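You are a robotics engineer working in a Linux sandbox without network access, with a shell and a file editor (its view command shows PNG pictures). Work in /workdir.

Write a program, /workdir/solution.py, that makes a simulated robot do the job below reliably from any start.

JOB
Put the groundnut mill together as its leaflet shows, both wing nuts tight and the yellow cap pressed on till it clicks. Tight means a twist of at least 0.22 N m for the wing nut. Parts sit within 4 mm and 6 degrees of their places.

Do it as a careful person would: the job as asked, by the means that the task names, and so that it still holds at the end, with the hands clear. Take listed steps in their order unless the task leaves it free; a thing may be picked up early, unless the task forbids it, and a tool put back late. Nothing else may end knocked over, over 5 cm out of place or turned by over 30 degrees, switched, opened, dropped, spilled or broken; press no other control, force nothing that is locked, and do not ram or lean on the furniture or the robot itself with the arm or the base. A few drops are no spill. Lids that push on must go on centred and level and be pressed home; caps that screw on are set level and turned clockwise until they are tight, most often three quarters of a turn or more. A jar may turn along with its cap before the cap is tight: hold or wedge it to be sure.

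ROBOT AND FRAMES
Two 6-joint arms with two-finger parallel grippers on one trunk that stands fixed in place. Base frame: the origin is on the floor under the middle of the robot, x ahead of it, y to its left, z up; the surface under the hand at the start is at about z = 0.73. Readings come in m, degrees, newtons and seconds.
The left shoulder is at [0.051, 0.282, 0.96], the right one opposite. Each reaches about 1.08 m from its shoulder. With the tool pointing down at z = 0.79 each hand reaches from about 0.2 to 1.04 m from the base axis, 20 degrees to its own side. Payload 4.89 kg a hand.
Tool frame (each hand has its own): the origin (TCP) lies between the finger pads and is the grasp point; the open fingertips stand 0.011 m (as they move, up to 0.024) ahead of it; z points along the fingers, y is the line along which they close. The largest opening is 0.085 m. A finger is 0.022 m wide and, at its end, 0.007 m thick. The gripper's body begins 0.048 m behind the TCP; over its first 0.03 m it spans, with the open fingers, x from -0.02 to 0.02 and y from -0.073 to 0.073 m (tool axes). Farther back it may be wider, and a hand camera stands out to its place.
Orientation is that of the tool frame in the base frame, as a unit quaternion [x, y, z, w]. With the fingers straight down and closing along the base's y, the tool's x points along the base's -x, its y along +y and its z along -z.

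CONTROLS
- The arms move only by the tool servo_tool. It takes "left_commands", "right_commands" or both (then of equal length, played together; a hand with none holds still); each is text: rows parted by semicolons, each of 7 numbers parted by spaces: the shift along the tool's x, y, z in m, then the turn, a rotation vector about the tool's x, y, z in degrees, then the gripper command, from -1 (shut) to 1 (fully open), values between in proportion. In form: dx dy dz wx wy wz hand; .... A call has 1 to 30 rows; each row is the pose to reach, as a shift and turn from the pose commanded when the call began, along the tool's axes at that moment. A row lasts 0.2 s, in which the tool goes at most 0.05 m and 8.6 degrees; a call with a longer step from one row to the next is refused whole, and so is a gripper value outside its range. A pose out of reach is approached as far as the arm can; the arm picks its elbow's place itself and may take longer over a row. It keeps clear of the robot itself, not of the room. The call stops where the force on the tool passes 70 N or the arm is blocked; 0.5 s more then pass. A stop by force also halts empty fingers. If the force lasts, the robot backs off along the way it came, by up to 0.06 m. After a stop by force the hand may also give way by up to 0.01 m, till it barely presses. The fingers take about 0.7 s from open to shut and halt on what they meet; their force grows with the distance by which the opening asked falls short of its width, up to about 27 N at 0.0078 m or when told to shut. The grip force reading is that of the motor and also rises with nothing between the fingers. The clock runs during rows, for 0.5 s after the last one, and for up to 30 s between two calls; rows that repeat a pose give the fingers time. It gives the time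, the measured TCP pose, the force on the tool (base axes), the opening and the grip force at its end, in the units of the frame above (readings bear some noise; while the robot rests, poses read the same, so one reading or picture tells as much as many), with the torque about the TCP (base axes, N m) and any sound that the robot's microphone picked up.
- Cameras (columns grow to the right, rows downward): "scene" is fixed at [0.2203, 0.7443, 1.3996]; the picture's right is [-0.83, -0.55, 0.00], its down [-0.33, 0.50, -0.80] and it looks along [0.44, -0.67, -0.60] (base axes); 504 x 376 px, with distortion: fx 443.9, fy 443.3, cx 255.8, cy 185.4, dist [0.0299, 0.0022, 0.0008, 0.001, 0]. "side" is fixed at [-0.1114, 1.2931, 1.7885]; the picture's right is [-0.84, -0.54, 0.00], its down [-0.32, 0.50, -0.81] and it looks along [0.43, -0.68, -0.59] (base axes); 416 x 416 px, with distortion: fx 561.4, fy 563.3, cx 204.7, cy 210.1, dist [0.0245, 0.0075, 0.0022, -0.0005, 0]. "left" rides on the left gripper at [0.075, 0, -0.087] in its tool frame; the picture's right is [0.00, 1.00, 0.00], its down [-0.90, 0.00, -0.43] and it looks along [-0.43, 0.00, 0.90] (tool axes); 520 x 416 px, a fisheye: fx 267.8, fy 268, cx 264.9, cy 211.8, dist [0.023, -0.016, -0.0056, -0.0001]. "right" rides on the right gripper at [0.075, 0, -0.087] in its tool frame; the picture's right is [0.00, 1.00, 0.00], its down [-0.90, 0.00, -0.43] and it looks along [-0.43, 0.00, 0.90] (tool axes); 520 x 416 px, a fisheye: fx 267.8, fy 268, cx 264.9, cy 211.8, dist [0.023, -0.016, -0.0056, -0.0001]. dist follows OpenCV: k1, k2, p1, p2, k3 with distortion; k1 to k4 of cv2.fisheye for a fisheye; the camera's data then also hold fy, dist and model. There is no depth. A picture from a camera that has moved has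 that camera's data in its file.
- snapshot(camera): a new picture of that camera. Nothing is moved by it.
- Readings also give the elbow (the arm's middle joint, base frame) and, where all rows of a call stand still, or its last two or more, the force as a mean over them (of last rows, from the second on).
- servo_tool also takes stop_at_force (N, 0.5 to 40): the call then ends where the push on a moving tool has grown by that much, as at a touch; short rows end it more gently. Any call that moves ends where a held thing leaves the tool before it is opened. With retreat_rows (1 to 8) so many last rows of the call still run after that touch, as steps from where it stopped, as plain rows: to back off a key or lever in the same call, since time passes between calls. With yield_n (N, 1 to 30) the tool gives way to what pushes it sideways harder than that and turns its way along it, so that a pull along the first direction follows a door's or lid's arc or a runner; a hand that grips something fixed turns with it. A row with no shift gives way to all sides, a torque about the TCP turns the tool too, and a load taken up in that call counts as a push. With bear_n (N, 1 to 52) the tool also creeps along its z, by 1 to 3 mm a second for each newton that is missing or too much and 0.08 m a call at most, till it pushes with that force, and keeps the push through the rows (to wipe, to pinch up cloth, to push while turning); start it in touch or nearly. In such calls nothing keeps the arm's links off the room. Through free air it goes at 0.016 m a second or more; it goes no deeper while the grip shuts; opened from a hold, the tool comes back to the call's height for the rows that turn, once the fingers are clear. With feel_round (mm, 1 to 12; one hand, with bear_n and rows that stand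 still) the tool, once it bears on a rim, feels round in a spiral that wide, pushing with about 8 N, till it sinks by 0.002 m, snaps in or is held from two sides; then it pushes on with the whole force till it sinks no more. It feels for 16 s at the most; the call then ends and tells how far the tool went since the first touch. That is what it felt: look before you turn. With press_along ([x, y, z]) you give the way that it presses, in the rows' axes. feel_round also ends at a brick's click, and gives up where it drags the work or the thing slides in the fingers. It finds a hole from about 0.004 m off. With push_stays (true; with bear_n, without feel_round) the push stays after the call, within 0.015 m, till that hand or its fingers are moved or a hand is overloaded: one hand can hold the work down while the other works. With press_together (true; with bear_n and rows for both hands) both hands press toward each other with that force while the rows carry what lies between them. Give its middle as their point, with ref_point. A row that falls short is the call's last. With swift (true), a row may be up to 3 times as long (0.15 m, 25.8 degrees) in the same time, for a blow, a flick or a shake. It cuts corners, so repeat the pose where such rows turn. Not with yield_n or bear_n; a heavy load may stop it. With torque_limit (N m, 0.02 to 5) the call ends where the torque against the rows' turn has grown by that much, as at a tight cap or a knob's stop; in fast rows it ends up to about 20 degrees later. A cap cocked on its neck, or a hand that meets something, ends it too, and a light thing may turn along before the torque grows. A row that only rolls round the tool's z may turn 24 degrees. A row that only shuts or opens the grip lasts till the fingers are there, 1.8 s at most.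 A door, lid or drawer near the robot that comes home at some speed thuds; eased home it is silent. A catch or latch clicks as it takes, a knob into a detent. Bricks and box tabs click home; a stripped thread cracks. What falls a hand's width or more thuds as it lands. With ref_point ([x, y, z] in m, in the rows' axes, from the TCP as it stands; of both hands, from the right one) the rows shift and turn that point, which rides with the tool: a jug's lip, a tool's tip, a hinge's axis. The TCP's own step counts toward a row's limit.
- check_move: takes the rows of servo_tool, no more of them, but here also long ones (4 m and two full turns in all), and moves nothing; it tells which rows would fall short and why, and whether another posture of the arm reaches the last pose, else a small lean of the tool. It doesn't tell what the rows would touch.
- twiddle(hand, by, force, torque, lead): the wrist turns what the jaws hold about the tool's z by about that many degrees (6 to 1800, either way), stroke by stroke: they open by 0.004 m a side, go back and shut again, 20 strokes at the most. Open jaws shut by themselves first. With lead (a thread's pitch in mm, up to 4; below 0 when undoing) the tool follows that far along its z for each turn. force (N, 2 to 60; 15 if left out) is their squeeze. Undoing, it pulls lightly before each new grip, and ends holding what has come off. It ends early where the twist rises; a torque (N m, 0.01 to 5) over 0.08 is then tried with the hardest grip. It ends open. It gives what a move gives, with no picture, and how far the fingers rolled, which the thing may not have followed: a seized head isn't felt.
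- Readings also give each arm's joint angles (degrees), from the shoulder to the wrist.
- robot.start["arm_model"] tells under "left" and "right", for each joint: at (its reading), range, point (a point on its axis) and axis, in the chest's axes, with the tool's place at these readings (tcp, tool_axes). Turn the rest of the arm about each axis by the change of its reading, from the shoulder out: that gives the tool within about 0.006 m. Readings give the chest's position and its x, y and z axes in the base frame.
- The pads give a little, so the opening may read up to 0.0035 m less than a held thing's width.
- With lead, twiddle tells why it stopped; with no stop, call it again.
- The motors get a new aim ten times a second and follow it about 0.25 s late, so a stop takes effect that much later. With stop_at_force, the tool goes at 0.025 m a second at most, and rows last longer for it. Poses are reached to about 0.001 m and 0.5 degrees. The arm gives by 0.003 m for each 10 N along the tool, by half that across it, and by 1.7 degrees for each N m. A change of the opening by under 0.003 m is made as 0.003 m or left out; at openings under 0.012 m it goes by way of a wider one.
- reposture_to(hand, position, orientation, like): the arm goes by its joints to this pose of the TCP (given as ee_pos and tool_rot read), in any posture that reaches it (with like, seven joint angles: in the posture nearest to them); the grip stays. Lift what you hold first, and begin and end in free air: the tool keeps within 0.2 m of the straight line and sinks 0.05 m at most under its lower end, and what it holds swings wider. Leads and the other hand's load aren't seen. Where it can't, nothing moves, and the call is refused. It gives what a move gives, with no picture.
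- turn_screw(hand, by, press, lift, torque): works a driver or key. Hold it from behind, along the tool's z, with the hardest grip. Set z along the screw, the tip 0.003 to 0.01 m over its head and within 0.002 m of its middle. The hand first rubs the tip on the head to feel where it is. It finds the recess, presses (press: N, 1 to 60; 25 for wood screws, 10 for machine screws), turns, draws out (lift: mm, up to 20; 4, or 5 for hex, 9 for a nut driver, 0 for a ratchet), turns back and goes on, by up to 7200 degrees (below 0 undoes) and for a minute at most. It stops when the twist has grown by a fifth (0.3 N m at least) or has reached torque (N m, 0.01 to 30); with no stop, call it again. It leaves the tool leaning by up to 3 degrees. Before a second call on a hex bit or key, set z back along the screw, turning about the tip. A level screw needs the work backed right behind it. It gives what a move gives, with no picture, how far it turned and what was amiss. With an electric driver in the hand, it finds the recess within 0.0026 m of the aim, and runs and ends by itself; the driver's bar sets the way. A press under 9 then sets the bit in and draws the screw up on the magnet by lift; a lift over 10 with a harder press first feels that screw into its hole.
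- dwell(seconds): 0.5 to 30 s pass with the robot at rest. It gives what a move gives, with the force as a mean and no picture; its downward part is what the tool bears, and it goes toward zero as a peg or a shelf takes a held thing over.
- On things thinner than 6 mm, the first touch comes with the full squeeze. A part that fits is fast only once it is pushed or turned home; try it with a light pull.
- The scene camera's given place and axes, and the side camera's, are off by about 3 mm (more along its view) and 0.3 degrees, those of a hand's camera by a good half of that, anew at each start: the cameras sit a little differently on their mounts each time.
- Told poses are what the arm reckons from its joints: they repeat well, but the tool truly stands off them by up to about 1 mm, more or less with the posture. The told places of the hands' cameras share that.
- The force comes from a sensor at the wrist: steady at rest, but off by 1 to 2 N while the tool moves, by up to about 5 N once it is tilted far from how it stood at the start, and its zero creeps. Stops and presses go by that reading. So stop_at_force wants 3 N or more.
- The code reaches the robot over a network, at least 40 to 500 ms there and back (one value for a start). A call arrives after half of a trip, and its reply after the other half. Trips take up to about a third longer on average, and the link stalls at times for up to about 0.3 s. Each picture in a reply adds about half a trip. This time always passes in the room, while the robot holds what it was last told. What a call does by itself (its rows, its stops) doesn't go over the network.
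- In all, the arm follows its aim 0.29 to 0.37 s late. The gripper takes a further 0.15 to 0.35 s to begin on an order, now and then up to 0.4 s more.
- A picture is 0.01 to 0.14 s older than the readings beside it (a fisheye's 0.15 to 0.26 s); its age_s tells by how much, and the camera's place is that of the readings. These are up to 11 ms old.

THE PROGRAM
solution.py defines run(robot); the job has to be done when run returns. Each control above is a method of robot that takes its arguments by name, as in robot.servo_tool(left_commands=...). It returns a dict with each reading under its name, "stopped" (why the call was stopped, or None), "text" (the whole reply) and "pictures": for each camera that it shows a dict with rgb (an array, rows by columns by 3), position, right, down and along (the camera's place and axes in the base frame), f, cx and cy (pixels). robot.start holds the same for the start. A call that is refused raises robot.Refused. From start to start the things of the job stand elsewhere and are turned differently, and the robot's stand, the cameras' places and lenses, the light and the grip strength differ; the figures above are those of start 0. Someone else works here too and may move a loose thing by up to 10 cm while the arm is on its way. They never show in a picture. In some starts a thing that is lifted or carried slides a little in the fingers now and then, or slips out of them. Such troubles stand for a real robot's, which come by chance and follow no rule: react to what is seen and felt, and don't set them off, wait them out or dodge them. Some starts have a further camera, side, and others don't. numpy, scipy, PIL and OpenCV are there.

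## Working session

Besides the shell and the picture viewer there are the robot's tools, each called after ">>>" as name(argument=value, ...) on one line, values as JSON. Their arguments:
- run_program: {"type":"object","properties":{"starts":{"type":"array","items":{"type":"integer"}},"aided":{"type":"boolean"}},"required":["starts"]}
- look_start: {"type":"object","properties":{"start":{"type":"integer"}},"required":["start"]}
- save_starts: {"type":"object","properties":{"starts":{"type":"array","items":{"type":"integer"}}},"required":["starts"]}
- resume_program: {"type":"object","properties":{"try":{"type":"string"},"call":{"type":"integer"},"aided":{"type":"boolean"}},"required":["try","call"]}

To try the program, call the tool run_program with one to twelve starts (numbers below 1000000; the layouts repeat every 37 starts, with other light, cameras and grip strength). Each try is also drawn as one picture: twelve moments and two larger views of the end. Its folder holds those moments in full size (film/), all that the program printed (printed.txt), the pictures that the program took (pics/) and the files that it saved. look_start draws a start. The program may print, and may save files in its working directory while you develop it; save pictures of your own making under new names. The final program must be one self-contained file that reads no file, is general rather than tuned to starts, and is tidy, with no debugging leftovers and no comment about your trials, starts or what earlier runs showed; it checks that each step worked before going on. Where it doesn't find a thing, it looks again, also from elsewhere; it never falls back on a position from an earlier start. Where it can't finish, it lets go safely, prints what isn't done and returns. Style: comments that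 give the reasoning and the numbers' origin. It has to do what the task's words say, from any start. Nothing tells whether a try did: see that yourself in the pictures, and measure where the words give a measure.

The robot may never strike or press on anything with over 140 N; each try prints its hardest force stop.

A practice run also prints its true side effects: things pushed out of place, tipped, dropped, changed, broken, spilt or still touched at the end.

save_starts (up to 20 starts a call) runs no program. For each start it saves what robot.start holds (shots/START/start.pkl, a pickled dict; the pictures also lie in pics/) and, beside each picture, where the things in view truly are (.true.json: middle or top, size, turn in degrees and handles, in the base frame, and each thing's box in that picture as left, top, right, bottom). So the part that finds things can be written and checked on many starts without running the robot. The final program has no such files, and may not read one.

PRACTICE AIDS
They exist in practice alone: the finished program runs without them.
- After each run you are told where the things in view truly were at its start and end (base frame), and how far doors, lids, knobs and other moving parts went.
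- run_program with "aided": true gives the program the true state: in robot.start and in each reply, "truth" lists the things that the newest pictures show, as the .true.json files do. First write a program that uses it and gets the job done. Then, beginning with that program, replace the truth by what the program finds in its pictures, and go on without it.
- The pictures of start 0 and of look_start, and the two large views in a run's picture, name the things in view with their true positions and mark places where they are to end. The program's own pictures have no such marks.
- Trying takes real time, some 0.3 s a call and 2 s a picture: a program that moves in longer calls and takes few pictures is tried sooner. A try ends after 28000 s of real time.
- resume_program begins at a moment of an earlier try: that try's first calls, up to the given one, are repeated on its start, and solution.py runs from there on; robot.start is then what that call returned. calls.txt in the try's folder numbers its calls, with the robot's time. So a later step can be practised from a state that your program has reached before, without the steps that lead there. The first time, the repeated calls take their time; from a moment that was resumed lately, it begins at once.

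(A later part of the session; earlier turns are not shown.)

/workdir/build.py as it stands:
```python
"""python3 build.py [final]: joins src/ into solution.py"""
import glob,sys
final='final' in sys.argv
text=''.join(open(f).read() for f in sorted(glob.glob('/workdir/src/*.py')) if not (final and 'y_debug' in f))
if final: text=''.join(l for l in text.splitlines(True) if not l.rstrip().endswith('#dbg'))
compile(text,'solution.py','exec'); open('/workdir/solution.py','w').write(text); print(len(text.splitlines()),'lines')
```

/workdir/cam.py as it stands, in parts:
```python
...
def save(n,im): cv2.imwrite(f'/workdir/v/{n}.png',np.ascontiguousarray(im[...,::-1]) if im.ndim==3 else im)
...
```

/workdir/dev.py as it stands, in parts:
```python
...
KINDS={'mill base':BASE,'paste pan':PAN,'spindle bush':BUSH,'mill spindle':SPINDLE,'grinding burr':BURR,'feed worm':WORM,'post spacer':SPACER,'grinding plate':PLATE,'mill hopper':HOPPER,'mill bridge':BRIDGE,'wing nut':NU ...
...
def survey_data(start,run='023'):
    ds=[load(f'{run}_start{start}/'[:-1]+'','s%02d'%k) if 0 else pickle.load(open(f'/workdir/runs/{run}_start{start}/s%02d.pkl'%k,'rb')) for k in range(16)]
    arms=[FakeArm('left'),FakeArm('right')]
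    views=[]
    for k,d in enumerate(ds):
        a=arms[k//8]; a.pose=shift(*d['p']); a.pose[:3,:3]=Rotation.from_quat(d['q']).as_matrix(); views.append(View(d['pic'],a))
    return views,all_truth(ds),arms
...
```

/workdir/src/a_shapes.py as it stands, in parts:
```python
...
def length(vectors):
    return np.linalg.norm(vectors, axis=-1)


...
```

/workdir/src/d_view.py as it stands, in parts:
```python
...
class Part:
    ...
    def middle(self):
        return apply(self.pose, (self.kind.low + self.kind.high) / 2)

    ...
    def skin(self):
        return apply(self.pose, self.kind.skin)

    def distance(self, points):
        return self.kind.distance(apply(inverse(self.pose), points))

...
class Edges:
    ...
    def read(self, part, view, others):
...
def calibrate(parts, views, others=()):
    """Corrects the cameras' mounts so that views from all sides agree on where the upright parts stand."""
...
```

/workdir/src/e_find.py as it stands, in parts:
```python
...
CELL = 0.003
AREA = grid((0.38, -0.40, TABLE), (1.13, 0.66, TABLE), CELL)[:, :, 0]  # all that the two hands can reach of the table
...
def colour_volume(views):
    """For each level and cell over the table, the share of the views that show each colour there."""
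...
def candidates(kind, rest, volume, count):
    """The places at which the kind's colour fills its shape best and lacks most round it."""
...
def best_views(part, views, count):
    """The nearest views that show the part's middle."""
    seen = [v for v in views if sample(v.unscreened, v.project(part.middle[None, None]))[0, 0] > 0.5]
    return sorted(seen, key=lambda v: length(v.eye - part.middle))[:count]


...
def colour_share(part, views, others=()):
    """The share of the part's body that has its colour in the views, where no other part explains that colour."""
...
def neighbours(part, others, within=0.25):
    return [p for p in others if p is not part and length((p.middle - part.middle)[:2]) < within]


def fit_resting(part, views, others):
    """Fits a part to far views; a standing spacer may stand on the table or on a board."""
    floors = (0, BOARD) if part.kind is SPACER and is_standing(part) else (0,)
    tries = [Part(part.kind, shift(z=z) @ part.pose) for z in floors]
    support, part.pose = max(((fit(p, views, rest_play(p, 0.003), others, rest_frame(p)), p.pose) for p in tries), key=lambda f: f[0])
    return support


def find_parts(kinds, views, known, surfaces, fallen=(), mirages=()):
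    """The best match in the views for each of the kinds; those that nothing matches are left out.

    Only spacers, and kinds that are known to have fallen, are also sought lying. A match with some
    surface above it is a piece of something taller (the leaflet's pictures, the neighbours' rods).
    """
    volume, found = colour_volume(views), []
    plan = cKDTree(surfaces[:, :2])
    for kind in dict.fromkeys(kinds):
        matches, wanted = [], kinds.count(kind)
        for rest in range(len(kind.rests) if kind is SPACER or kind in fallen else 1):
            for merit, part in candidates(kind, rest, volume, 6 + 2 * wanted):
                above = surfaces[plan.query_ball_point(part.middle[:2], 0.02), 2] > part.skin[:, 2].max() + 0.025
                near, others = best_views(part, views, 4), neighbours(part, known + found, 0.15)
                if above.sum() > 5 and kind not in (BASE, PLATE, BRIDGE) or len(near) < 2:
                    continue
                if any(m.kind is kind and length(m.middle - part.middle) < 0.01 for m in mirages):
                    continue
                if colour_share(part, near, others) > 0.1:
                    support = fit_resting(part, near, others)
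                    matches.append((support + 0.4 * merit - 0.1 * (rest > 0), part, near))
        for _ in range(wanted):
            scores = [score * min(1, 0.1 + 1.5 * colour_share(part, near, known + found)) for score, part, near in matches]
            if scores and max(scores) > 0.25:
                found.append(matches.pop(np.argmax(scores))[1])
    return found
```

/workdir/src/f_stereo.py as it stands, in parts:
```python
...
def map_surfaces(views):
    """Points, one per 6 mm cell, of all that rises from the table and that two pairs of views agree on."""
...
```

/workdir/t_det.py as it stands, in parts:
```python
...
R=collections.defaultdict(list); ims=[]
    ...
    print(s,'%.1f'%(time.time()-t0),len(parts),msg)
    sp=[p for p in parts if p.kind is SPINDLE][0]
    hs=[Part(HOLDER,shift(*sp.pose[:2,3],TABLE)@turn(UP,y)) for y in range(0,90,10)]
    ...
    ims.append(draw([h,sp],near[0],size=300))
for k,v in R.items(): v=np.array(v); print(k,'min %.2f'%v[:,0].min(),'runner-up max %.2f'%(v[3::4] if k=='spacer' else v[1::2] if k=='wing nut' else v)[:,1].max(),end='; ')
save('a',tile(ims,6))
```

View /workdir/v/a.png

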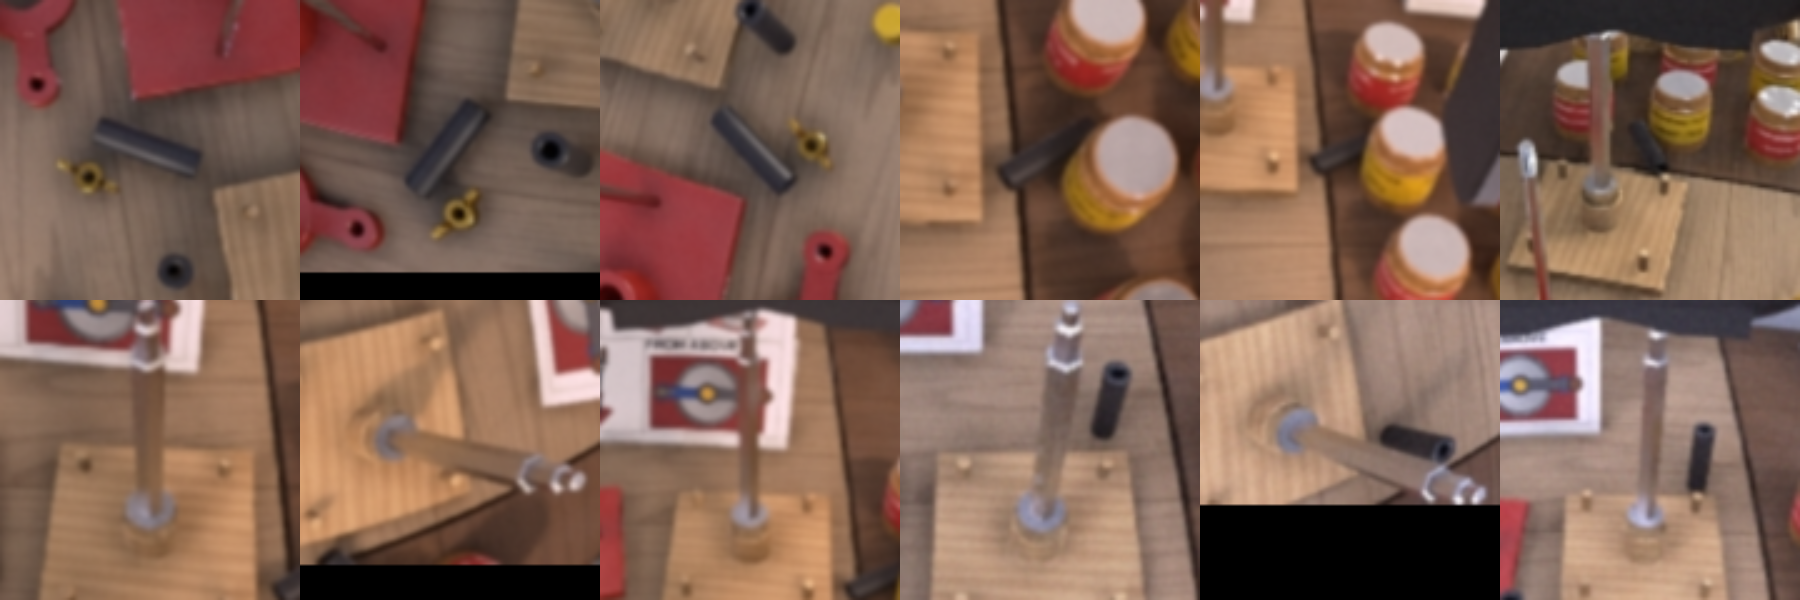

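```bash
cd /workdir && python3 - <<'E'
f='/workdir/src/e_find.py'
s=open(f).read(); i=s.index('def find_parts')
s=s[:i]+'''def is_covered(part, surfaces):
    """Whether there is some surface over the part: then it is a piece of something taller, or a picture in the leaflet."""
    over = surfaces[length((surfaces - part.middle)[:, :2]) < 0.02]
    return (over[:, 2] > part.skin[:, 2].max() + 0.025).sum() > 5


def plausibility(part, volume, known):
    """Parts are laid out on bare wood, within about 0.35 m of the base."""
    x, y = np.rint((part.middle - AREA[0, 0])[:2] / CELL).astype(int)
    cells = np.s_[max(x - 30, 0):x + 31, max(y - 30, 0):y + 31]
    away = cKDTree(part.skin[:, :2]).query(AREA[cells][..., :2])[0]
    bare = 1 - volume[0][cells].max(-1)[(away > 0.008) & (away < 0.03)].mean()
    return 0.3 * (bare - 1) - sum(max(0, length((part.middle - p.middle)[:2]) - 0.35) for p in known if p.kind is BASE)


def overlaps(part, others):
    return any((other.distance(part.skin) < -0.001).mean() > 0.08 for other in neighbours(part, others, 0.15))


def find_parts(kinds, views, known, surfaces, fallen=(), mirages=()):
    """The best match in the views for each of the kinds; those that nothing matches are left out.

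    Only spacers, and kinds that are known to have fallen, are also sought lying. Mirages are earlier
    matches that a closer look has refuted.
    """
    volume, found = colour_volume(views), []
    for kind in dict.fromkeys(kinds):
        matches, wanted = [], kinds.count(kind)
        for rest in range(len(kind.rests) if kind is SPACER or kind in fallen else 1):
            for merit, part in candidates(kind, rest, volume, 6 + 2 * wanted):
                near, others = best_views(part, views, 4), neighbours(part, known + found, 0.15)
                if len(near) < 2 or kind not in (BASE, PLATE, BRIDGE) and is_covered(part, surfaces):
                    continue
                if colour_share(part, near, others) > 0.1:
                    score = fit_resting(part, near, others) + 0.4 * merit - 0.05 * (rest > 0)
                    if not any(m.kind is kind and length(m.middle - part.middle) < 0.006 for m in mirages):
                        matches.append((score + plausibility(part, volume, known + found), part, near))
        for _ in range(wanted):
            scores = [score * min(1, 0.1 + 1.5 * colour_share(part, near, known + found)) * (not overlaps(part, known + found))
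                      for score, part, near in matches]
            if scores and max(scores) > 0.2:
                found.append(matches.pop(np.argmax(scores))[1])
                found[-1].score = max(scores), sorted(scores)[-2] if len(scores) > 1 else 0  #dbg
    return found
'''
open(f,'w').write(s)
s=open('/workdir/t_det.py').read()
s=s[:s.index("    sp=[p for p")]+s[s.index("for k,v in R.items()"):s.index("save('a'")]
open('/workdir/t_det.py','w').write(s)
E
python3 t_det.py
```

```text
1 10.9 17  | post spacer [0.686, 0.235, 0.746] tilt 77: (array([0.686, 0.235, 0.747]), 79)
2 9.8 17 
3 10.4 17  | post spacer [0.619, 0.247, 0.762] tilt 0: (array([0.652, 0.193, 0.762]), 0)
5 10.6 17  | post spacer [0.639, 0.109, 0.739] tilt 90: (array([0.639, 0.108, 0.739]), 88)
6 9.5 17 
8 10.2 17  | post spacer [0.705, 0.133, 0.751] tilt 90: (array([0.705, 0.134, 0.753]), 85)
15 9.9 17  | post spacer [0.711, 0.007, 0.739] tilt 90: (array([0.712, 0.009, 0.734]), 88)
16 9.6 17  | post spacer [0.819, -0.248, 0.739] tilt 90: (array([ 0.819, -0.25 ,  0.738]), 89)
18 9.7 17  | post spacer [0.475, 0.008, 0.739] tilt 90: (array([0.475, 0.008, 0.739]), 90)
25 9.7 17  | post spacer [0.727, 0.144, 0.739] tilt 90: (array([0.728, 0.143, 0.739]), 91)
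29 9.5 17 
36 9.6 17  | post spacer [0.694, 0.074, 0.748] tilt 73: (array([0.694, 0.074, 0.749]), 74) | post spacer [0.588, -0.031, 0.739] tilt 90: (array([ 0.589, -0.031,  0.743]), 74)
base min 0.61 runner-up max 0.14; plate min 0.57 runner-up max 0.13; bridge min 0.69 runner-up max 0.00; hopper min 0.74 runner-up max 0.44; burr min 0.58 runner-up max 0.31; pan min 0.61 runner-up max 0.19; crank min 0.62 runner-up max 0.44; worm min 0.68 runner-up max 0.52; spindle min 0.42 runner-up max 0.34; bush min 0.70 runner-up max 0.48; cap min 0.82 runner-up max 0.52; wing nut min 0.52 runner-up max 0.18; spacer min 0.32 runner-up max 0.72; 
```

```bash
cd /workdir && cat > t_det2.py <<'E'
exec(open('/workdir/dev.py').read())
for s,kind in ((3,SPACER),):
    views,TR,arms=survey_data(s)
    S=map_surfaces(views); views=views[::2]
    known=find_parts([BASE,PLATE,BRIDGE,HOPPER,BURR],views,[],S); calibrate(known,views)
    vol=colour_volume(views)
    tr=[t for t in TR if KINDS[t['name']] is kind]; print(s,[(t['centre'],t['tilt']) for t in tr])
    for merit,part in candidates(kind,0,vol,14):
        near,others=best_views(part,views,4),neighbours(part,known,0.15)
        d=min(length(part.middle-t['centre']) for t in tr)
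        cs=colour_share(part,near,others); cov=is_covered(part,S); sup=fit_resting(part,near,others) if len(near)>1 else 0
        if d<0.02 or sup>0.3: print('  ',part.middle.round(3),'d %.3f merit %.2f colour %.2f sup %.2f'%(d,merit,cs,sup),cov,overlaps(part,known),plausibility(part,vol,known))
E
python3 t_det2.py; python3 build.py
```

```text
3 [([0.619, 0.247, 0.762], 0), ([0.653, 0.194, 0.762], 0), ([0.911, 0.027, 0.762], 0), ([0.844, -0.035, 0.774], 0)]
   [0.912 0.027 0.762] d 0.002 merit 0.57 colour 0.88 sup 0.74 False False -0.035734322
   [0.652 0.193 0.762] d 0.002 merit 0.54 colour 0.86 sup 0.64 False False -0.11236647
   [0.619 0.247 0.762] d 0.002 merit 0.46 colour 0.84 sup 0.51 False False -0.23502451
   [0.9   0.591 0.762] d 0.448 merit 0.44 colour 0.81 sup 0.46 False False -0.14589149036129828
   [ 0.844 -0.036  0.774] d 0.012 merit 0.40 colour 0.51 sup 0.53 False False -0.040848453
   [0.792 0.598 0.762] d 0.386 merit 0.33 colour 0.58 sup 0.51 False False -0.10802102835438637
   [0.844 0.591 0.774] d 0.405 merit 0.27 colour 0.50 sup 0.43 False False -0.11947020385107632
   [0.727 0.554 0.774] d 0.326 merit 0.22 colour 0.29 sup 0.36 False False -0.04566512868483208
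1759 lines
```

>>> run_program(starts=[39], aided=true)

```text
start 39: the program ran to its end; ended at 1577 s after 752 calls; force stops 0; side effects: none; picture: runs/024_start39/film.png
truly, at the start (base frame, m): mill base middle [0.699, 0.171, 0.823], turned -87.0 degrees; paste pan middle [0.786, 0.415, 0.747], turned 176.0 degrees; spindle bush middle [0.84, 0.294, 0.748], turned 41.0 degrees; mill spindle middle [0.75, -0.03, 0.843], turned -90.0 degrees; grinding burr middle [0.455, 0.358, 0.737], turned -124.0 degrees; feed worm middle [0.534, 0.394, 0.75], turned -45.0 degrees; post spacer middle [0.557, 0.165, 0.762], turned 7.0 degrees; post spacer middle [0.685, -0.102, 0.762], turned -167.0 degrees; post spacer middle [0.81, 0.102, 0.762], turned 71.0 degrees; post spacer middle [0.864, -0.045, 0.762], turned -118.0 degrees; grinding plate middle [0.579, 0.208, 0.736], turned -90.0 degrees; mill hopper middle [0.633, 0.438, 0.76], turned -86.0 degrees; mill bridge middle [0.494, 0.176, 0.736], turned -93.0 degrees; mill crank middle [0.501, 0.035, 0.759], turned 144.0 degrees; wing nut middle [0.543, -0.038, 0.739], turned 168.0 degrees; wing nut middle [0.594, -0.071, 0.739], turned 88.0 degrees
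truly, at the end (base frame, m): mill base middle [0.699, 0.171, 0.823], turned -87.0 degrees; paste pan middle [0.7, 0.171, 0.761], turned 149.0 degrees; spindle bush middle [0.699, 0.171, 0.767], turned 31.0 degrees; mill spindle middle [0.699, 0.171, 0.852], turned -122.0 degrees; grinding burr middle [0.699, 0.171, 0.799], turned 179.0 degrees; feed worm middle [0.699, 0.171, 0.826], turned -121.0 degrees; post spacer middle [0.703, 0.103, 0.776], turned 2.0 degrees; post spacer middle [0.695, 0.239, 0.776], turned -159.0 degrees; post spacer middle [0.703, 0.103, 0.853], turned 84.0 degrees; post spacer middle [0.695, 0.24, 0.853], turned -87.0 degrees; grinding plate middle [0.699, 0.171, 0.814], turned -87.0 degrees; mill hopper middle [0.699, 0.171, 0.841], turned -116.0 degrees; mill bridge middle [0.699, 0.171, 0.891], turned -87.0 degrees; mill crank middle [0.723, 0.208, 0.952], turned 58.0 degrees; wing nut middle [0.695, 0.239, 0.906], turned 170.0 degrees; wing nut middle [0.703, 0.103, 0.906], turned 64.0 degrees
Trying again: there is no way to take the bridge.
Trying again: the left arm fell short.
The mill is together.
```

```bash
cd /workdir; wc -l src/*; grep -v '   \. ' runs/024_start39/log.txt | cut -c1-200 | grep -v -e '^ *[0-9.]* STROKE' -e INCH | sed 's/ cpu [0-9]*$//' | head -190
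```

```text
  228 src/a_shapes.py
   39 src/b_parts.py
   59 src/c_gripper.py
  228 src/d_view.py
  152 src/e_find.py
   33 src/f_stereo.py
  238 src/g_arm.py
  231 src/h_plan.py
  463 src/i_job.py
   88 src/y_debug.py
 1759 total
  68.2 SURVEY  [1, 2, 3, 4]
  68.2 FOUND 
          base [0.6982 0.1706 0.8235] lean 0 ERR [-0.8 -0.4  0.5] yaw 0.1 tilt 0/0.0
          plate [0.5782 0.2072 0.736 ] lean 0 ERR [-0.8 -0.8  0. ] yaw -0.3 tilt 0/0.0
          bridge [0.4931 0.1755 0.736 ] lean 0 ERR [-0.9 -0.5  0. ] yaw 0.2 tilt 0/0.0
          pan [0.7853 0.415  0.747 ] lean 0 ERR [-0.7 -0.   0. ] tilt 0/0.0
          hopper [0.6325 0.4379 0.76  ] lean 0 ERR [-0.5 -0.1  0. ] tilt 0/0.0
          burr [0.455  0.3576 0.7375] lean 0 ERR [ 0.  -0.4  0.5] yaw 3.9 tilt 0/0.0
          crank [0.5017 0.0338 0.759 ] lean 0 ERR [ 0.7 -1.2  0. ] yaw -0.7 tilt 0/0.0
          worm [0.5327 0.3926 0.75  ] lean 0 ERR [-1.3 -1.4  0. ] yaw -10.1 tilt 0/0.0
          spindle [ 0.7509 -0.0288  0.8427] lean 0 ERR [ 0.9  1.2 -0.2] yaw 28.5 tilt 0/0.0
          bush [0.8397 0.2927 0.748 ] lean 0 ERR [-0.3 -1.3  0. ] tilt 0/0.0
          cap [ 0.6532 -0.0309  0.739 ] lean 0 
          wing nut [ 0.5945 -0.0715  0.7388] lean 0 ERR [ 0.5 -0.5 -0.2] yaw 1.8 tilt 0/0.0
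          wing nut [ 0.5436 -0.0385  0.7388] lean 0 ERR [ 0.6 -0.5 -0.2] yaw -0.3 tilt 0/0.0
          spacer [0.8098 0.1021 0.762 ] lean 0 ERR [-0.2  0.1  0. ] tilt 0/0.0
          spacer [ 0.8636 -0.0444  0.762 ] lean 0 ERR [-0.4  0.6  0. ] tilt 0/0.0
          spacer [0.557  0.1647 0.762 ] lean 0 ERR [-0.  -0.3  0. ] tilt 0/0.0
          spacer [ 0.6859 -0.1014  0.762 ] lean 0 ERR [0.9 0.6 0. ] tilt 0/0.0
          holder [ 0.7509 -0.0288  0.7525] lean 0  
  68.2 PLAN bush [0.8397 0.2927 0.748 ] left cost 0.7/0.7 tilt 0->0 roll 45->43 rise 0.000 goal [0.6982 0.1706 0.749 ] 
 104.8 MILL base [0.6984 0.1703 0.8235] sup 0.48 moved [ 0.2 -0.3  0. ] rot [0.  0.  0.6] ERR [-0.6 -0.7  0.5] yaw 0.7 tilt 0/0.0 [21, 22, 23, 24]
 104.8 CALIBRATED base [0.6984 0.1703 0.8235] ERR [-0.6 -0.7  0.5] yaw 0.2 tilt 0/0.0 mount [-1.39  3.65 -0.65] [-0.07  0.06 -0.04] [21, 22, 23, 24]
 104.8 PLAN bush [0.8397 0.2927 0.748 ] left cost 0.0/0.0 tilt 0->0 roll 45->43 rise 0.000 goal [0.6984 0.1703 0.749 ] 
 111.9 HOVER bush [0.8406 0.2935 0.748 ] sup 0.37 moved [0.9 0.8 0. ] rot [0. 0. 0.] ERR [ 0.6 -0.5  0. ] tilt 0/0.0 [25]
 122.0 GRIPPED bush [0.8413 0.2928 0.748 ] ERR [ 0.3 -0.2  0. ] tilt 0/0.0 [26]
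 129.3 LOAD bush [0.6978 0.1701 0.8023] sup 0.39 moved [ 1.  -0.3 -2.2] rot [ 0.1 -0.1  0. ] ERR [-0.2 -0.9  2.3] tilt 0/0.3 [27]
 129.3 TARGET base [0.6984 0.1704 0.8235] sup 0.43 moved [0.1 0.1 0. ] rot [ 0.  0. -0.] ERR [-0.6 -0.6  0.5] yaw 0.2 tilt 0/0.0 [27]
 137.8 LOWERED  foot 0.021 through 0.027 
 149.2 MILL base [0.6984 0.1703 0.8235] sup 0.51 moved [ 0.  -0.1  0. ] rot [ 0.   0.  -0.1] ERR [-0.6 -0.7  0.5] yaw 0.1 tilt 0/0.0 [28, 29]
 149.2 AXIS bush [0.6983 0.1701 0.767 ] sup 0.56 moved [-0.1 -0.2  0. ] rot [0. 0. 0.] ERR [-0.7 -0.9  0. ] tilt 0/0.0 [28, 29]
 149.2 SEATED bush [0.6984 0.17   0.7677] sup 0.56 moved [ 0.  -0.   0.7] rot [0. 0. 0.] ERR [-0.6 -1.   0.7] tilt 0/0.0 [28, 29]
 149.2 PLAN pan [0.7853 0.415  0.747 ] left cost 0.0/0.0 tilt 0->0 roll 50->43 rise 0.000 goal [0.6984 0.1703 0.744 ] 
 158.7 HOVER pan [0.7854 0.4151 0.747 ] sup 0.41 moved [0.1 0.1 0. ] rot [0. 0. 0.] ERR [-0.6  0.1  0. ] tilt 0/0.0 [30]
 168.7 GRIPPED pan [0.7847 0.4155 0.747 ] ERR [-0.3 -0.5  0. ] tilt 0/0.0 [31]
 178.0 LOAD pan [0.6984 0.1695 0.8116] sup 0.39 moved [ 0.8 -0.2 -1.4] rot [-0.2 -3.5 -0. ] ERR [-0.6 -0.5  1.6] tilt 0/3.7 [32]
 178.0 TARGET base [0.6983 0.1703 0.8235] sup 0.51 moved [-0.1  0.   0. ] rot [0.  0.  0.2] ERR [-0.7 -0.7  0.5] yaw 0.3 tilt 0/0.0 [32]
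 188.9 LOWERED  foot 0.0156 through 0.027 
 200.6 MILL base [0.6985 0.1703 0.8235] sup 0.47 moved [0.1 0.1 0. ] rot [0. 0. 0.] ERR [-0.5 -0.7  0.5] yaw 0.2 tilt 0/0.0 [33, 34]
 200.6 SEATED pan [0.6992 0.1701 0.7631] sup 0.66 moved [ 0.6 -0.2  2.1] rot [0. 0. 0.] ERR [ 0.2 -0.9  2.1] tilt 0/0.0 [33, 34]
 200.6 PLAN spindle [ 0.7509 -0.0288  0.8427] left cost 0.0/0.1 tilt 0->0 roll -68->-47 rise 0.000 goal [0.6985 0.1701 0.751 ] 
 205.7 HOVER spindle [ 0.7499 -0.0321  0.8427] sup 0.32 moved [-1.  -3.3  0. ] rot [  0.    0.  -20.3] ERR [-0.1 -2.1 -0.2] yaw 8.2 tilt 0/0.0 [35]
 205.7 PLAN spindle [ 0.7499 -0.0321  0.8427] left cost 0.0/0.0 tilt 0->0 roll 92->73 rise 0.000 goal [0.6985 0.1701 0.751 ] 
 211.7 HOVER spindle [ 0.7498 -0.0297  0.8427] sup 0.41 moved [-0.2  2.4  0. ] rot [ 0.   0.  -0.7] ERR [-0.2  0.3 -0.2] yaw 7.4 tilt 0/0.0 [36]
 222.8 GRIPPED spindle [ 0.75   -0.0298  0.8427] ERR [ 0.   0.2 -0.3] yaw -0.6 tilt 0/0.0 [37]
 230.1 LOAD spindle [0.699  0.1708 0.8959] sup 0.41 moved [-0.4 -0.1 -1.6] rot [-0.1  0.8  0. ] ERR [-0.   0.8  1.9] yaw 0.1 tilt 0/0.6 [38]
 230.1 TARGET base [0.6984 0.1699 0.8235] sup 0.47 moved [-0.2 -0.4  0. ] rot [ 0.   0.  -0.2] ERR [-0.6 -1.1  0.5] yaw -0.0 tilt 0/0.0 [38]
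 239.3 LOWERED  foot 0.0228 through 0.038 
 249.7 MILL base [0.6986 0.1704 0.8235] sup 0.48 moved [0.  0.1 0. ] rot [ 0.   0.  -0.2] ERR [-0.4 -0.6  0.5] yaw 0.0 tilt 0/0.0 [39, 40]
 249.7 AXIS spindle [0.6983 0.1702 0.8518] sup 0.41 moved [-0.2  0.   0. ] rot [ 0.   0.  -3.1] ERR [-0.7 -0.8 -0.2] yaw -3.1 tilt 0/0.0 [39, 40]
 249.7 SEATED spindle [0.6983 0.1704 0.8546] sup 0.44 moved [0.  0.1 2.9] rot [0. 0. 0.] ERR [-0.7 -0.6  2.6] yaw -3.1 tilt 0/0.0 [39, 40]
 249.7 PLAN burr [0.455  0.3576 0.7375] left cost 2.0/5.5 tilt 30->30 roll -17->-26 rise 0.047 goal [0.6983 0.1702 0.791 ] 
 258.4 HOVER burr [0.4573 0.3568 0.7375] sup 0.43 moved [ 2.3 -0.8  0. ] rot [ 0.   0.  -2.6] ERR [ 2.3 -1.2  0.5] yaw 1.4 tilt 0/0.0 [41]
 268.8 GRIPPED burr [0.4573 0.3569 0.7375] ERR [ 2.3 -0.1  0.5] yaw 1.4 tilt 0/0.0 [42]
 277.3 LOAD burr [0.698  0.1706 0.9706] sup 0.52 moved [ 1.1 -0.5 -1.2] rot [ 0.1 -2.2  0. ] ERR [ 1.  -1.4  1.6] yaw 1.7 tilt 0/2.4 [43]
 277.3 TARGET base [0.6987 0.1694 0.8235] sup 0.45 moved [ 0.2 -1.   0. ] rot [0.  0.  0.2] ERR [-0.3 -1.6  0.5] yaw 0.2 tilt 0/0.0 [43]
 293.1 LOWERED  foot 0.1085 through 0.177 
 304.7 MILL base [0.6985 0.1704 0.8235] sup 0.46 moved [-0.  0.  0.] rot [0.  0.  0.1] ERR [-0.5 -0.6  0.5] yaw 0.1 tilt 0/0.0 [44, 45]
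 304.7 AXIS spindle [0.6981 0.17   0.8518] sup 0.29 moved [-0.2 -0.2  0. ] rot [ 0.   0.  -2.3] ERR [ 0.1 -1.  -0.2] yaw -1.3 tilt 0/0.0 [44, 45]
 304.7 SEATED burr [0.6981 0.1703 0.8005] sup 0.40 moved [-0.1  0.   2. ] rot [0. 0. 0.] ERR [ 0.1 -0.7  2.5] yaw 5.1 tilt 0/0.0 [44, 45]
 304.7 PLAN worm [0.5327 0.3926 0.75  ] left cost 0.0/0.6 tilt 0->0 roll 112->98 rise 0.054 goal [0.6981 0.17   0.806 ] 
 313.3 HOVER worm [0.5318 0.3937 0.75  ] sup 0.46 moved [-0.9  1.1  0. ] rot [0.  0.  5.7] ERR [-2.2 -0.3  0. ] yaw -4.4 tilt 0/0.0 [46]
 313.3 PLAN worm [0.5318 0.3937 0.75  ] left cost 0.0/0.6 tilt 0->0 roll 42->23 rise 0.054 goal [0.6981 0.17   0.806 ] 
 317.2 HOVER worm [0.5341 0.3944 0.75  ] sup 0.38 moved [2.3 0.7 0. ] rot [0.  0.  3.4] ERR [0.1 0.4 0. ] yaw -1.0 tilt 0/0.0 [47]
 327.1 GRIPPED worm [0.5341 0.3945 0.75  ] ERR [ 1.1  0.5 -0. ] yaw -1.0 tilt 0/0.0 [48]
 335.8 LOAD worm [0.7035 0.1698 0.9771] sup 0.47 moved [-5.3 -0.6  2.8] rot [ 0.  -4.8  0. ] ERR [ 6.5  0.8 -2.9] yaw -0.4 tilt 0/4.6 [49]
 335.8 TARGET base [0.6984 0.1701 0.8235] sup 0.50 moved [-0.1 -0.3  0. ] rot [0.  0.  0.1] ERR [-0.6 -0.9  0.5] yaw 0.2 tilt 0/0.0 [49]
 342.8 LOWERED  foot 0.2199 through 0.177 
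 361.1 LOWERED  foot 0.2174 through 0.177 
 381.3 LOWERED  foot 0.1813 through 0.177 
 396.1 LOWERED  foot 0.1227 through 0.177 
 407.8 MILL base [0.6985 0.1702 0.8235] sup 0.47 moved [-0.  -0.2  0. ] rot [ 0.   0.  -0.1] ERR [-0.5 -0.8  0.5] yaw 0.0 tilt 0/0.0 [50, 51]
 407.8 AXIS spindle [0.6984 0.1694 0.8518] sup 0.30 moved [ 0.3 -0.4  0. ] rot [  0.    0.  -15.8] ERR [-0.6 -1.6 -0.2] yaw -1.2 tilt 0/0.0 [50, 51]
 407.8 SEATED worm [0.6985 0.1703 0.8322] sup 0.47 moved [0.4 0.5 6.2] rot [0. 0. 0.] ERR [-0.5 -0.7  6.2] yaw 13.6 tilt 0/0.0 [50, 51]
 407.8 PLAN spacer [0.557  0.1647 0.762 ] left cost 0.0/0.6 tilt 0->0 roll 43->49 rise 0.059 goal [0.7021 0.1023 0.744 ] 
 417.2 HOVER spacer [0.5576 0.165  0.762 ] sup 0.48 moved [0.6 0.3 0. ] rot [0. 0. 0.] ERR [ 0.6 -0.   0. ] tilt 0/0.0 [52]
 427.0 GRIPPED spacer [0.5577 0.1648 0.762 ] ERR [ 0.7 -0.2  0. ] tilt 1/0.0 [53]
 435.3 LOAD spacer [0.7027 0.103  0.9572] sup 0.49 moved [-1.  -0.  -0.7] rot [-0.3  0.5 -0. ] ERR [1.7 1.  0.2] tilt 0/0.8 [54]
 435.3 TARGET base [0.6982 0.1706 0.8235] sup 0.50 moved [-0.3  0.4  0. ] rot [0.  0.  0.1] ERR [-0.8 -0.4  0.5] yaw 0.1 tilt 0/0.0 [54]
 442.3 LOWERED  foot 0.1859 through 0.17 
 458.5 LOWERED  foot 0.073 through 0.17 
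 470.1 MILL base [0.6985 0.1704 0.8235] sup 0.45 moved [-0.1  0.2  0. ] rot [ 0.   0.  -0.1] ERR [-0.5 -0.6  0.5] yaw -0.0 tilt 0/0.0 [55, 56]
 470.1 AXIS spindle [0.6984 0.1696 0.8518] sup 0.30 moved [ 0.1 -0.   0. ] rot [ 0.   0.  -2.7] ERR [-0.6 -1.4 -0.2] yaw -4.0 tilt 0/0.0 [55, 56]
 470.1 SEATED spacer [0.7028 0.1023 0.778 ] sup 0.46 moved [ 0.8 -0.2  2. ] rot [0. 0. 0.] ERR [-0.2 -0.7  2. ] tilt 0/0.0 [55, 56]
 470.1 PLAN spacer [ 0.6859 -0.1014  0.762 ] left cost 0.0/0.6 tilt 0->0 roll 30->37 rise 0.059 goal [0.6949 0.2384 0.744 ] 
 478.7 HOVER spacer [ 0.6863 -0.1025  0.762 ] sup 0.60 moved [ 0.4 -1.1  0. ] rot [0. 0. 0.] ERR [ 1.3 -0.5  0. ] tilt 0/0.0 [57]
 488.6 GRIPPED spacer [ 0.6863 -0.102   0.762 ] ERR [ 1.3 -0.   0. ] tilt 0/0.0 [58]
 497.7 LOAD spacer [0.695  0.2383 0.9585] sup 0.57 moved [ 0.2 -0.3 -1.2] rot [-0.1  0.2  0. ] ERR [1.  0.3 0.5] tilt 0/0.4 [59]
 497.7 TARGET base [0.6982 0.17   0.8235] sup 0.46 moved [-0.3 -0.4  0. ] rot [0.  0.  0.3] ERR [-0.8 -1.   0.5] yaw 0.2 tilt 0/0.0 [59]
 507.2 LOWERED  foot 0.148 through 0.17 
 517.8 MILL base [0.6985 0.1705 0.8235] sup 0.42 moved [0. 0. 0.] rot [0. 0. 0.] ERR [-0.5 -0.5  0.5] yaw -0.0 tilt 0/0.0 [60, 61]
 517.8 AXIS spindle [0.6982 0.1696 0.8518] sup 0.31 moved [-0.2  0.   0. ] rot [0.  0.  2.2] ERR [-0.8 -1.4 -0.2] yaw -1.8 tilt 0/0.0 [60, 61]
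 517.8 SEATED spacer [0.6951 0.2382 0.7774] sup 0.50 moved [ 0.2 -0.1  1.4] rot [0. 0. 0.] ERR [ 0.1 -0.8  1.4] tilt 0/0.0 [60, 61]
 517.8 PLAN plate [0.5782 0.2072 0.736 ] left cost 2.8/6.3 tilt 30->30 roll 68->76 rise 0.047 goal [0.6985 0.1705 0.808 ] 
 528.2 HOVER plate [0.5785 0.2082 0.736 ] sup 0.37 moved [0.3 0.9 0. ] rot [0. 0. 0.] ERR [-0.5  0.2  0. ] yaw -0.3 tilt 0/0.0 [62]
 538.0 GRIPPED plate [0.5781 0.2083 0.736 ] ERR [ 0.1  0.3 -0. ] yaw -0.3 tilt 0/0.0 [63]
 546.3 LOAD plate [0.698  0.171  0.9706] sup 0.41 moved [ 1.3  0.2 -3. ] rot [-0.2 -2.3  0.3] ERR [-0.   1.   3.6] yaw -0.0 tilt 0/2.6 [64]
 546.3 TARGET base [0.6987 0.1713 0.8235] sup 0.40 moved [0.2 0.8 0. ] rot [0. 0. 0.] ERR [-0.3  0.3  0.5] yaw 0.0 tilt 0/0.0 [64]
 557.0 LOWERED  foot 0.1851 through 0.17 
 567.7 LOWERED  foot 0.1049 through 0.17 
 578.9 MILL base [0.6985 0.1704 0.8235] sup 0.44 moved [ 0. -0.  0.] rot [0.  0.  0.1] ERR [-0.5 -0.6  0.5] yaw 0.1 tilt 0/0.0 [65, 66]
 578.9 AXIS spindle [0.6983 0.1696 0.8518] sup 0.30 moved [ 0.1 -0.   0. ] rot [0.  0.  0.4] ERR [-0.7 -1.4 -0.2] yaw -1.3 tilt 0/0.0 [65, 66]
 578.9 SEATED plate [0.6985 0.1701 0.8154] sup 0.49 moved [-0.  -0.3  1.4] rot [ 0.   0.  -0.2] ERR [-0.5 -0.9  1.4] yaw -0.1 tilt 0/0.0 [65, 66]
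 578.9 PLAN hopper [0.6325 0.4379 0.76  ] left cost 3.0/6.0 tilt 45->45 roll -29->-29 rise 0.000 goal [0.6985 0.1704 0.811 ] 
 587.2 HOVER hopper [0.6347 0.4384 0.76  ] sup 0.40 moved [2.2 0.5 0. ] rot [0. 0. 0.] ERR [1.7 0.4 0. ] tilt 0/0.0 [67]
 597.0 GRIPPED hopper [0.6348 0.4387 0.76  ] ERR [ 0.8 -0.3 -2. ] tilt 2/0.0 [68]
 606.3 LOAD hopper [0.6969 0.1727 0.9951] sup 0.51 moved [-1.3  0.8 -4.6] rot [-4.5 -0.  -0. ] ERR [-1.1  0.7  2.1] tilt 3/3.0 [69]
 606.3 TARGET base [0.6973 0.1721 0.8235] sup 0.47 moved [-1.1  1.6  0. ] rot [ 0.   0.  -0.3] ERR [-1.7  1.1  0.5] yaw -0.2 tilt 0/0.0 [69]
 623.7 LOWERED  foot 0.0834 through 0.084 
 635.4 MILL base [0.6987 0.1703 0.8235] sup 0.41 moved [ 0.2 -0.1  0. ] rot [ 0.   0.  -0.1] ERR [-0.3 -0.7  0.5] yaw 0.1 tilt 0/0.0 [70, 71]
 635.4 AXIS spindle [0.6985 0.1695 0.8518] sup 0.42 moved [-0. -0.  0.] rot [ 0.   0.  -1.1] ERR [-0.5 -1.5 -0.2] yaw -2.4 tilt 0/0.0 [70, 71]
 635.4 SEATED hopper [0.6993 0.1695 0.8436] sup 0.81 moved [ 0.6 -0.8  2.6] rot [ 0.  0. -0.] ERR [ 0.3 -0.5  2.6] tilt 0/0.0 [70, 71]
 635.4 PLAN spacer [0.8098 0.1021 0.762 ] left cost 0.0/0.0 tilt 0->0 roll -91->-86 rise 0.000 goal [0.7023 0.1024 0.82  ] 
 646.7 HOVER spacer [0.8093 0.0992 0.762 ] sup 0.59 moved [-0.4 -2.9  0. ] rot [0. 0. 0.] ERR [-0.7 -2.8  0. ] tilt 0/0.0 [72]
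 656.6 GRIPPED spacer [0.8097 0.0991 0.762 ] ERR [-0.3 -2.9  0. ] tilt 0/0.0 [73]
 664.5 LOAD spacer [0.7016 0.1019 0.9567] sup 0.50 moved [-0.7 -0.3  0.3] rot [0.3 1.3 0. ] ERR [-0.4 -3.1 -0.3] tilt 0/1.1 [74]
 664.5 TARGET base [0.6982 0.171  0.8235] sup 0.44 moved [-0.4  0.7  0. ] rot [0.  0.  0.2] ERR [-0.8  0.   0.5] yaw 0.2 tilt 0/0.0 [74]
 671.6 LOWERED  foot 0.1849 through 0.17 
 686.3 LOWERED  foot 0.1034 through 0.17 
 696.9 MILL base [0.6987 0.1703 0.8235] sup 0.42 moved [ 0.  -0.1  0. ] rot [0. 0. 0.] ERR [-0.3 -0.7  0.5] yaw 0.1 tilt 0/0.0 [75, 76]
 696.9 AXIS spindle [0.6987 0.17   0.8518] sup 0.44 moved [0.2 0.6 0. ] rot [ 0.   0.  -0.3] ERR [-0.3 -1.  -0.2] yaw -2.7 tilt 0/0.0 [75, 76]
 696.9 SEATED spacer [0.7024 0.1017 0.854 ] sup 0.55 moved [ 0.1 -0.6  2. ] rot [ 0.  0. -0.] ERR [-0.6 -1.3  1. ] tilt 0/0.0 [75, 76]
 696.9 PLAN spacer [ 0.8636 -0.0444  0.762 ] left cost 1.0/2.0 tilt 15->15 roll -56->-57 rise 0.000 goal [0.695  0.2382 0.82  ] 
 706.6 HOVER spacer [ 0.8641 -0.0478  0.762 ] sup 0.60 moved [ 0.5 -3.4  0. ] rot [0. 0. 0.] ERR [ 0.1 -2.8  0. ] tilt 0/0.0 [77]
 706.6 PLAN spacer [ 0.8641 -0.0478  0.762 ] left cost 1.0/2.0 tilt 15->15 roll -56->-57 rise 0.000 goal [0.695  0.2382 0.82  ] 
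 708.9 HOVER spacer [ 0.8641 -0.048   0.762 ] sup 0.63 moved [ 0.  -0.2  0. ] rot [0. 0. 0.] ERR [ 0.1 -3.   0. ] tilt 0/0.0 [78]
 718.8 GRIPPED spacer [ 0.8639 -0.048   0.762 ] ERR [-0.1 -3.   0. ] tilt 0/0.0 [79]
 728.1 LOAD spacer [0.6951 0.2372 0.9574] sup 0.59 moved [-0.4 -0.1 -0.4] rot [-0.1  1.9  0. ] ERR [ 1.1 -2.8  0.4] tilt 0/1.7 [80]
 728.1 TARGET base [0.6981 0.1698 0.8235] sup 0.43 moved [-0.6 -0.5  0. ] rot [0. 0. 0.] ERR [-0.9 -1.2  0.5] yaw 0.1 tilt 0/0.0 [80]
 736.8 LOWERED  foot 0.161 through 0.17 
 747.9 MILL base [0.6986 0.1699 0.8235] sup 0.40 moved [-0.1 -0.4  0. ] rot [ 0.  0. -0.] ERR [-0.4 -1.1  0.5] yaw 0.0 tilt 0/0.0 [81, 82]
 747.9 AXIS spindle [0.6985 0.1693 0.8518] sup 0.43 moved [-0.1 -0.3  0. ] rot [ 0.   0.  -0.3] ERR [-0.5 -1.7 -0.2] yaw -3.0 tilt 0/0.0 [81, 82]
 747.9 SEATED spacer [0.6946 0.2386 0.8546] sup 0.59 moved [-0.4  0.8  2.6] rot [0. 0. 0.] ERR [-0.4 -0.4  1.6] tilt 0/0.0 [81, 82]
 747.9 PLAN crank [0.5017 0.0338 0.759 ] left cost 0.0/0.7 tilt 0->0 roll 82->49 rise 0.000 goal [0.6333 0.3252 0.73  ] 
 755.9 HOVER crank [0.5019 0.0348 0.759 ] sup 0.38 moved [0.2 1.  0. ] rot [0.  0.  0.9] ERR [ 0.9 -0.2  0. ] yaw 0.2 tilt 0/0.0 [83]
 765.8 GRIPPED crank [0.5014 0.0351 0.759 ] ERR [ 0.4  0.1 -0. ] yaw 0.2 tilt 0/0.0 [84]
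 779.6 RETRY  why there is no way to take the bridge 
 844.3 SURVEY  [85, 86, 87, 88]
 844.3 MILL base [0.6982 0.1703 0.8235] sup 0.41 moved [-0.5  0.4  0. ] rot [0.  0.  0.1] ERR [-0.8 -0.7  0.5] yaw 0.2 tilt 0/0.0 [91, 93, 95, 101]
 844.3 FOUND 
          base [0.6982 0.1703 0.8235] lean 0 ERR [-0.8 -0.7  0.5] yaw 0.2 tilt 0/0.0
          bush [0.6981 0.1701 0.767 ] lean 0 ERR [-0.9 -0.9  0. ] tilt 0/0.0
          pan [0.6982 0.1703 0.761 ] lean 0 ERR [-0.8 -0.7  0. ] tilt 0/0.0
          spindle [0.6981 0.1697 0.8518] lean 0 ERR [-0.9 -1.3 -0.2] yaw -2.8 tilt 0/0.0
          burr [0.6979 0.1701 0.7985] lean 0 ERR [-1.1 -0.9  0.5] yaw 16.1 tilt 0/0.0
          worm [0.6977 0.1699 0.826 ] lean 0 ERR [-1.3 -1.1  0. ] yaw 13.8 tilt 0/0.0
          spacer [0.7019 0.1024 0.776 ] lean 0 ERR [-1.1 -0.6  0. ] tilt 0/0.0
          spacer [0.6944 0.2382 0.776 ] lean 0 ERR [-0.6 -0.8  0. ] tilt 0/0.0
          plate [0.6982 0.1703 0.814 ] lean 0 ERR [-0.8 -0.7  0. ] yaw 0.2 tilt 0/0.0
          hopper [0.6982 0.1703 0.841 ] lean 0 ERR [-1.8  0.3  0. ] tilt 0/0.0
          spacer [0.7019 0.1024 0.852 ] lean 0 ERR [-1.1 -0.6 -1. ] tilt 0/0.0
          spacer [0.6944 0.2382 0.852 ] lean 0 ERR [-0.6 -0.8 -1. ] tilt 0/0.0
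          bridge [0.4918 0.175  0.736 ] lean 0 ERR [-2.2 -1.   0. ] yaw 0.0 tilt 0/0.0
          crank [0.5999 0.3496 0.759 ] lean 0 ERR [ 0.9 -0.4  0. ] yaw 0.7 tilt 0/0.0
          cap [ 0.6531 -0.0313  0.739 ] lean 0 
          wing nut [ 0.5945 -0.0716  0.7388] lean 0 ERR [ 0.5 -0.6 -0.2] yaw -2.1 tilt 0/0.0
          wing nut [ 0.5433 -0.0382  0.7388] lean 0 ERR [ 0.3 -0.2 -0.2] yaw 0.3 tilt 0/0.0
          holder [ 0.7509 -0.0288  0.7525] lean 0  
 844.3 PLAN bridge [0.4918 0.175  0.736 ] right cost 0.2/0.3 tilt 0->0 roll 43->59 rise 0.000 goal [0.6982 0.1703 0.885 ] 
 862.3 MILL base [0.699  0.1716 0.8235] sup 0.39 moved [0.9 1.4 0. ] rot [ 0.   0.  -0.2] ERR [0.  0.6 0.5] yaw 0.0 tilt 0/0.0 [105, 106, 107, 108]
 862.3 CALIBRATED base [0.6992 0.1716 0.8235] ERR [0.2 0.6 0.5] yaw 0.4 tilt 0/0.0 mount [ 0.75  0.63 -2.32] [-0.14  0.23 -0.29] [105, 106, 107, 108]
 862.3 AXIS spindle [0.6994 0.1718 0.8518] sup 0.56 moved [0.2 0.8 0. ] rot [0.  0.  3.4] ERR [ 0.4  0.8 -0.2] yaw 0.7 tilt 0/0.0 [105, 106, 107, 108]
 862.3 PLAN bridge [0.4918 0.175  0.736 ] right cost 0.5/0.7 tilt 0->0 roll 43->59 rise 0.000 goal [0.6992 0.1716 0.885 ] 
 870.3 HOVER bridge [0.4942 0.1775 0.736 ] sup 0.43 moved [2.4 2.5 0. ] rot [0.  0.  0.1] ERR [0.2 1.5 0. ] yaw 0.1 tilt 0/0.0 [109]
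 870.3 PLAN bridge [0.4942 0.1775 0.736 ] right cost 0.3/0.6 tilt 0->0 roll 44->59 rise 0.000 goal [0.6992 0.1716 0.885 ] 
 872.1 HOVER bridge [0.4945 0.1775 0.736 ] sup 0.46 moved [ 0.3 -0.   0. ] rot [0.  0.  0.1] ERR [0.5 1.5 0. ] yaw 0.2 tilt 0/0.0 [110]
 882.0 GRIPPED bridge [0.4941 0.1775 0.736 ] ERR [ 0.1  1.5 -0. ] yaw 0.2 tilt 0/0.0 [111]
 890.3 LOAD bridge [0.6991 0.1713 0.9668] sup 0.43 moved [ 0.6  0.1 -0.4] rot [ 0.4 -1.9 -0.6] ERR [0.1 1.3 0.8] yaw 0.7 tilt 0/2.2 [112]
 890.3 TARGET base [0.6992 0.1717 0.8235] sup 0.39 moved [-0.   0.1  0. ] rot [0.  0.  0.1] ERR [0.2 0.7 0.5] yaw 0.5 tilt 0/0.0 [112]
 904.1 LOWERED  foot 0.1558 through 0.17 
 914.4 MILL base [0.6992 0.1718 0.8235] sup 0.44 moved [-0.   0.2  0. ] rot [0. 0. 0.] ERR [0.2 0.8 0.5] yaw 0.4 tilt 0/0.0 [113, 114]
 914.4 AXIS spindle [0.6992 0.1721 0.8518] sup 0.42 moved [-0.2  0.2  0. ] rot [0.  0.  4.9] ERR [ 0.2  1.1 -0.2] yaw 5.7 tilt 0/0.0 [113, 114]
 914.4 SEATED bridge [0.699  0.1712 0.8907] sup 0.53 moved [-0.1 -0.5 -0.3] rot [0.  0.  0.1] ERR [ 0.   0.2 -0.3] yaw 0.5 tilt 0/0.0 [113, 114]
 914.4 PLAN wing nut [ 0.5945 -0.0716  0.7388] right cost 0.0/0.0 tilt 0->0 roll -115->-116 rise 0.000 goal [0.7032 0.1039 0.9045] 
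 923.1 HOVER wing nut [ 0.5946 -0.0725  0.7388] sup 0.43 moved [ 0.1 -0.9  0. ] rot [0.  0.  2.9] ERR [ 0.6 -1.5 -0.2] yaw 0.8 tilt 0/0.0 [115]
 932.9 GRIPPED wing nut [ 0.5946 -0.0725  0.7387] ERR [-0.4 -1.5 -0.3] yaw 0.8 tilt 0/0.0 [116]
 940.6 LOAD wing nut [0.7035 0.1037 0.9356] sup 0.41 moved [-0.2  0.7 -1.7] rot [0.1 0.6 0.4] ERR [ 0.5 -1.3  1.6] yaw 1.1 tilt 0/0.8 [117]
 940.6 TARGET base [0.6987 0.1713 0.8235] sup 0.42 moved [-0.4 -0.5  0. ] rot [0. 0. 0.] ERR [-0.3  0.3  0.5] yaw 0.4 tilt 0/0.0 [117]
 947.6 LOWERED  foot 0.1881 through 0.1775 
 952.4 LOWERED  foot 0.176 through 0.1775 
1132.9 MILL base [0.6993 0.1715 0.8235] sup 0.42 moved [ 0.1 -0.2  0. ] rot [ 0.  0. -0.] ERR [0.3 0.5 0.5] yaw 0.4 tilt 0/0.0 [118, 119]
1132.9 AXIS spindle [0.6994 0.172  0.8518] sup 0.38 moved [0.  0.1 0. ] rot [ 0.   0.  -2.5] ERR [ 0.4  1.  -0.2] yaw 4.1 tilt 0/0.0 [118, 119]
1132.9 SEATED wing nut [0.7031 0.1036 0.9083] sup 0.40 moved [-0.2 -0.   2.5] rot [ 0.   0.  15.9] ERR [0.1 0.6 2.3] yaw -14.3 tilt 0/0.0 [118, 119]
1132.9 PLAN wing nut [ 0.5433 -0.0382  0.7388] left cost 0.7/0.7 tilt 0->0 roll 20->23 rise 0.000 goal [0.6953 0.2394 0.9045] 
1152.7 MILL base [0.6985 0.1701 0.8235] sup 0.42 moved [-0.8 -1.4  0. ] rot [ 0.   0.  -0.3] ERR [-0.5 -0.9  0.5] yaw 0.1 tilt 0/0.0 [120, 121]
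1152.7 AXIS spindle [0.6984 0.1712 0.8518] sup 0.26 moved [-0.2  0.5  0. ] rot [  0.    0.  -11.7] ERR [-0.6  0.2 -0.2] yaw -7.9 tilt 0/0.0 [120, 121]
1152.7 PLAN wing nut [ 0.5433 -0.0382  0.7388] left cost 0.0/0.0 tilt 0->0 roll 20->22 rise 0.000 goal [0.6949 0.238  0.9045] 
1161.0 HOVER wing nut [ 0.545  -0.0395  0.7388] sup 0.39 moved [ 1.7 -1.3  0. ] rot [0.  0.  1.6] ERR [ 2.  -1.5 -0.2] yaw 1.9 tilt 0/0.0 [122]
1170.9 GRIPPED wing nut [ 0.5449 -0.0399  0.7388] ERR [ 1.9  0.1 -0.2] yaw 0.9 tilt 0/0.0 [123]
1180.0 LOAD wing nut [0.6942 0.2378 0.9356] sup 0.39 moved [ 0.4 -0.2 -1.7] rot [0.1 0.6 0.8] ERR [2.2 0.8 1.6] yaw 0.6 tilt 1/1.0 [124]
```

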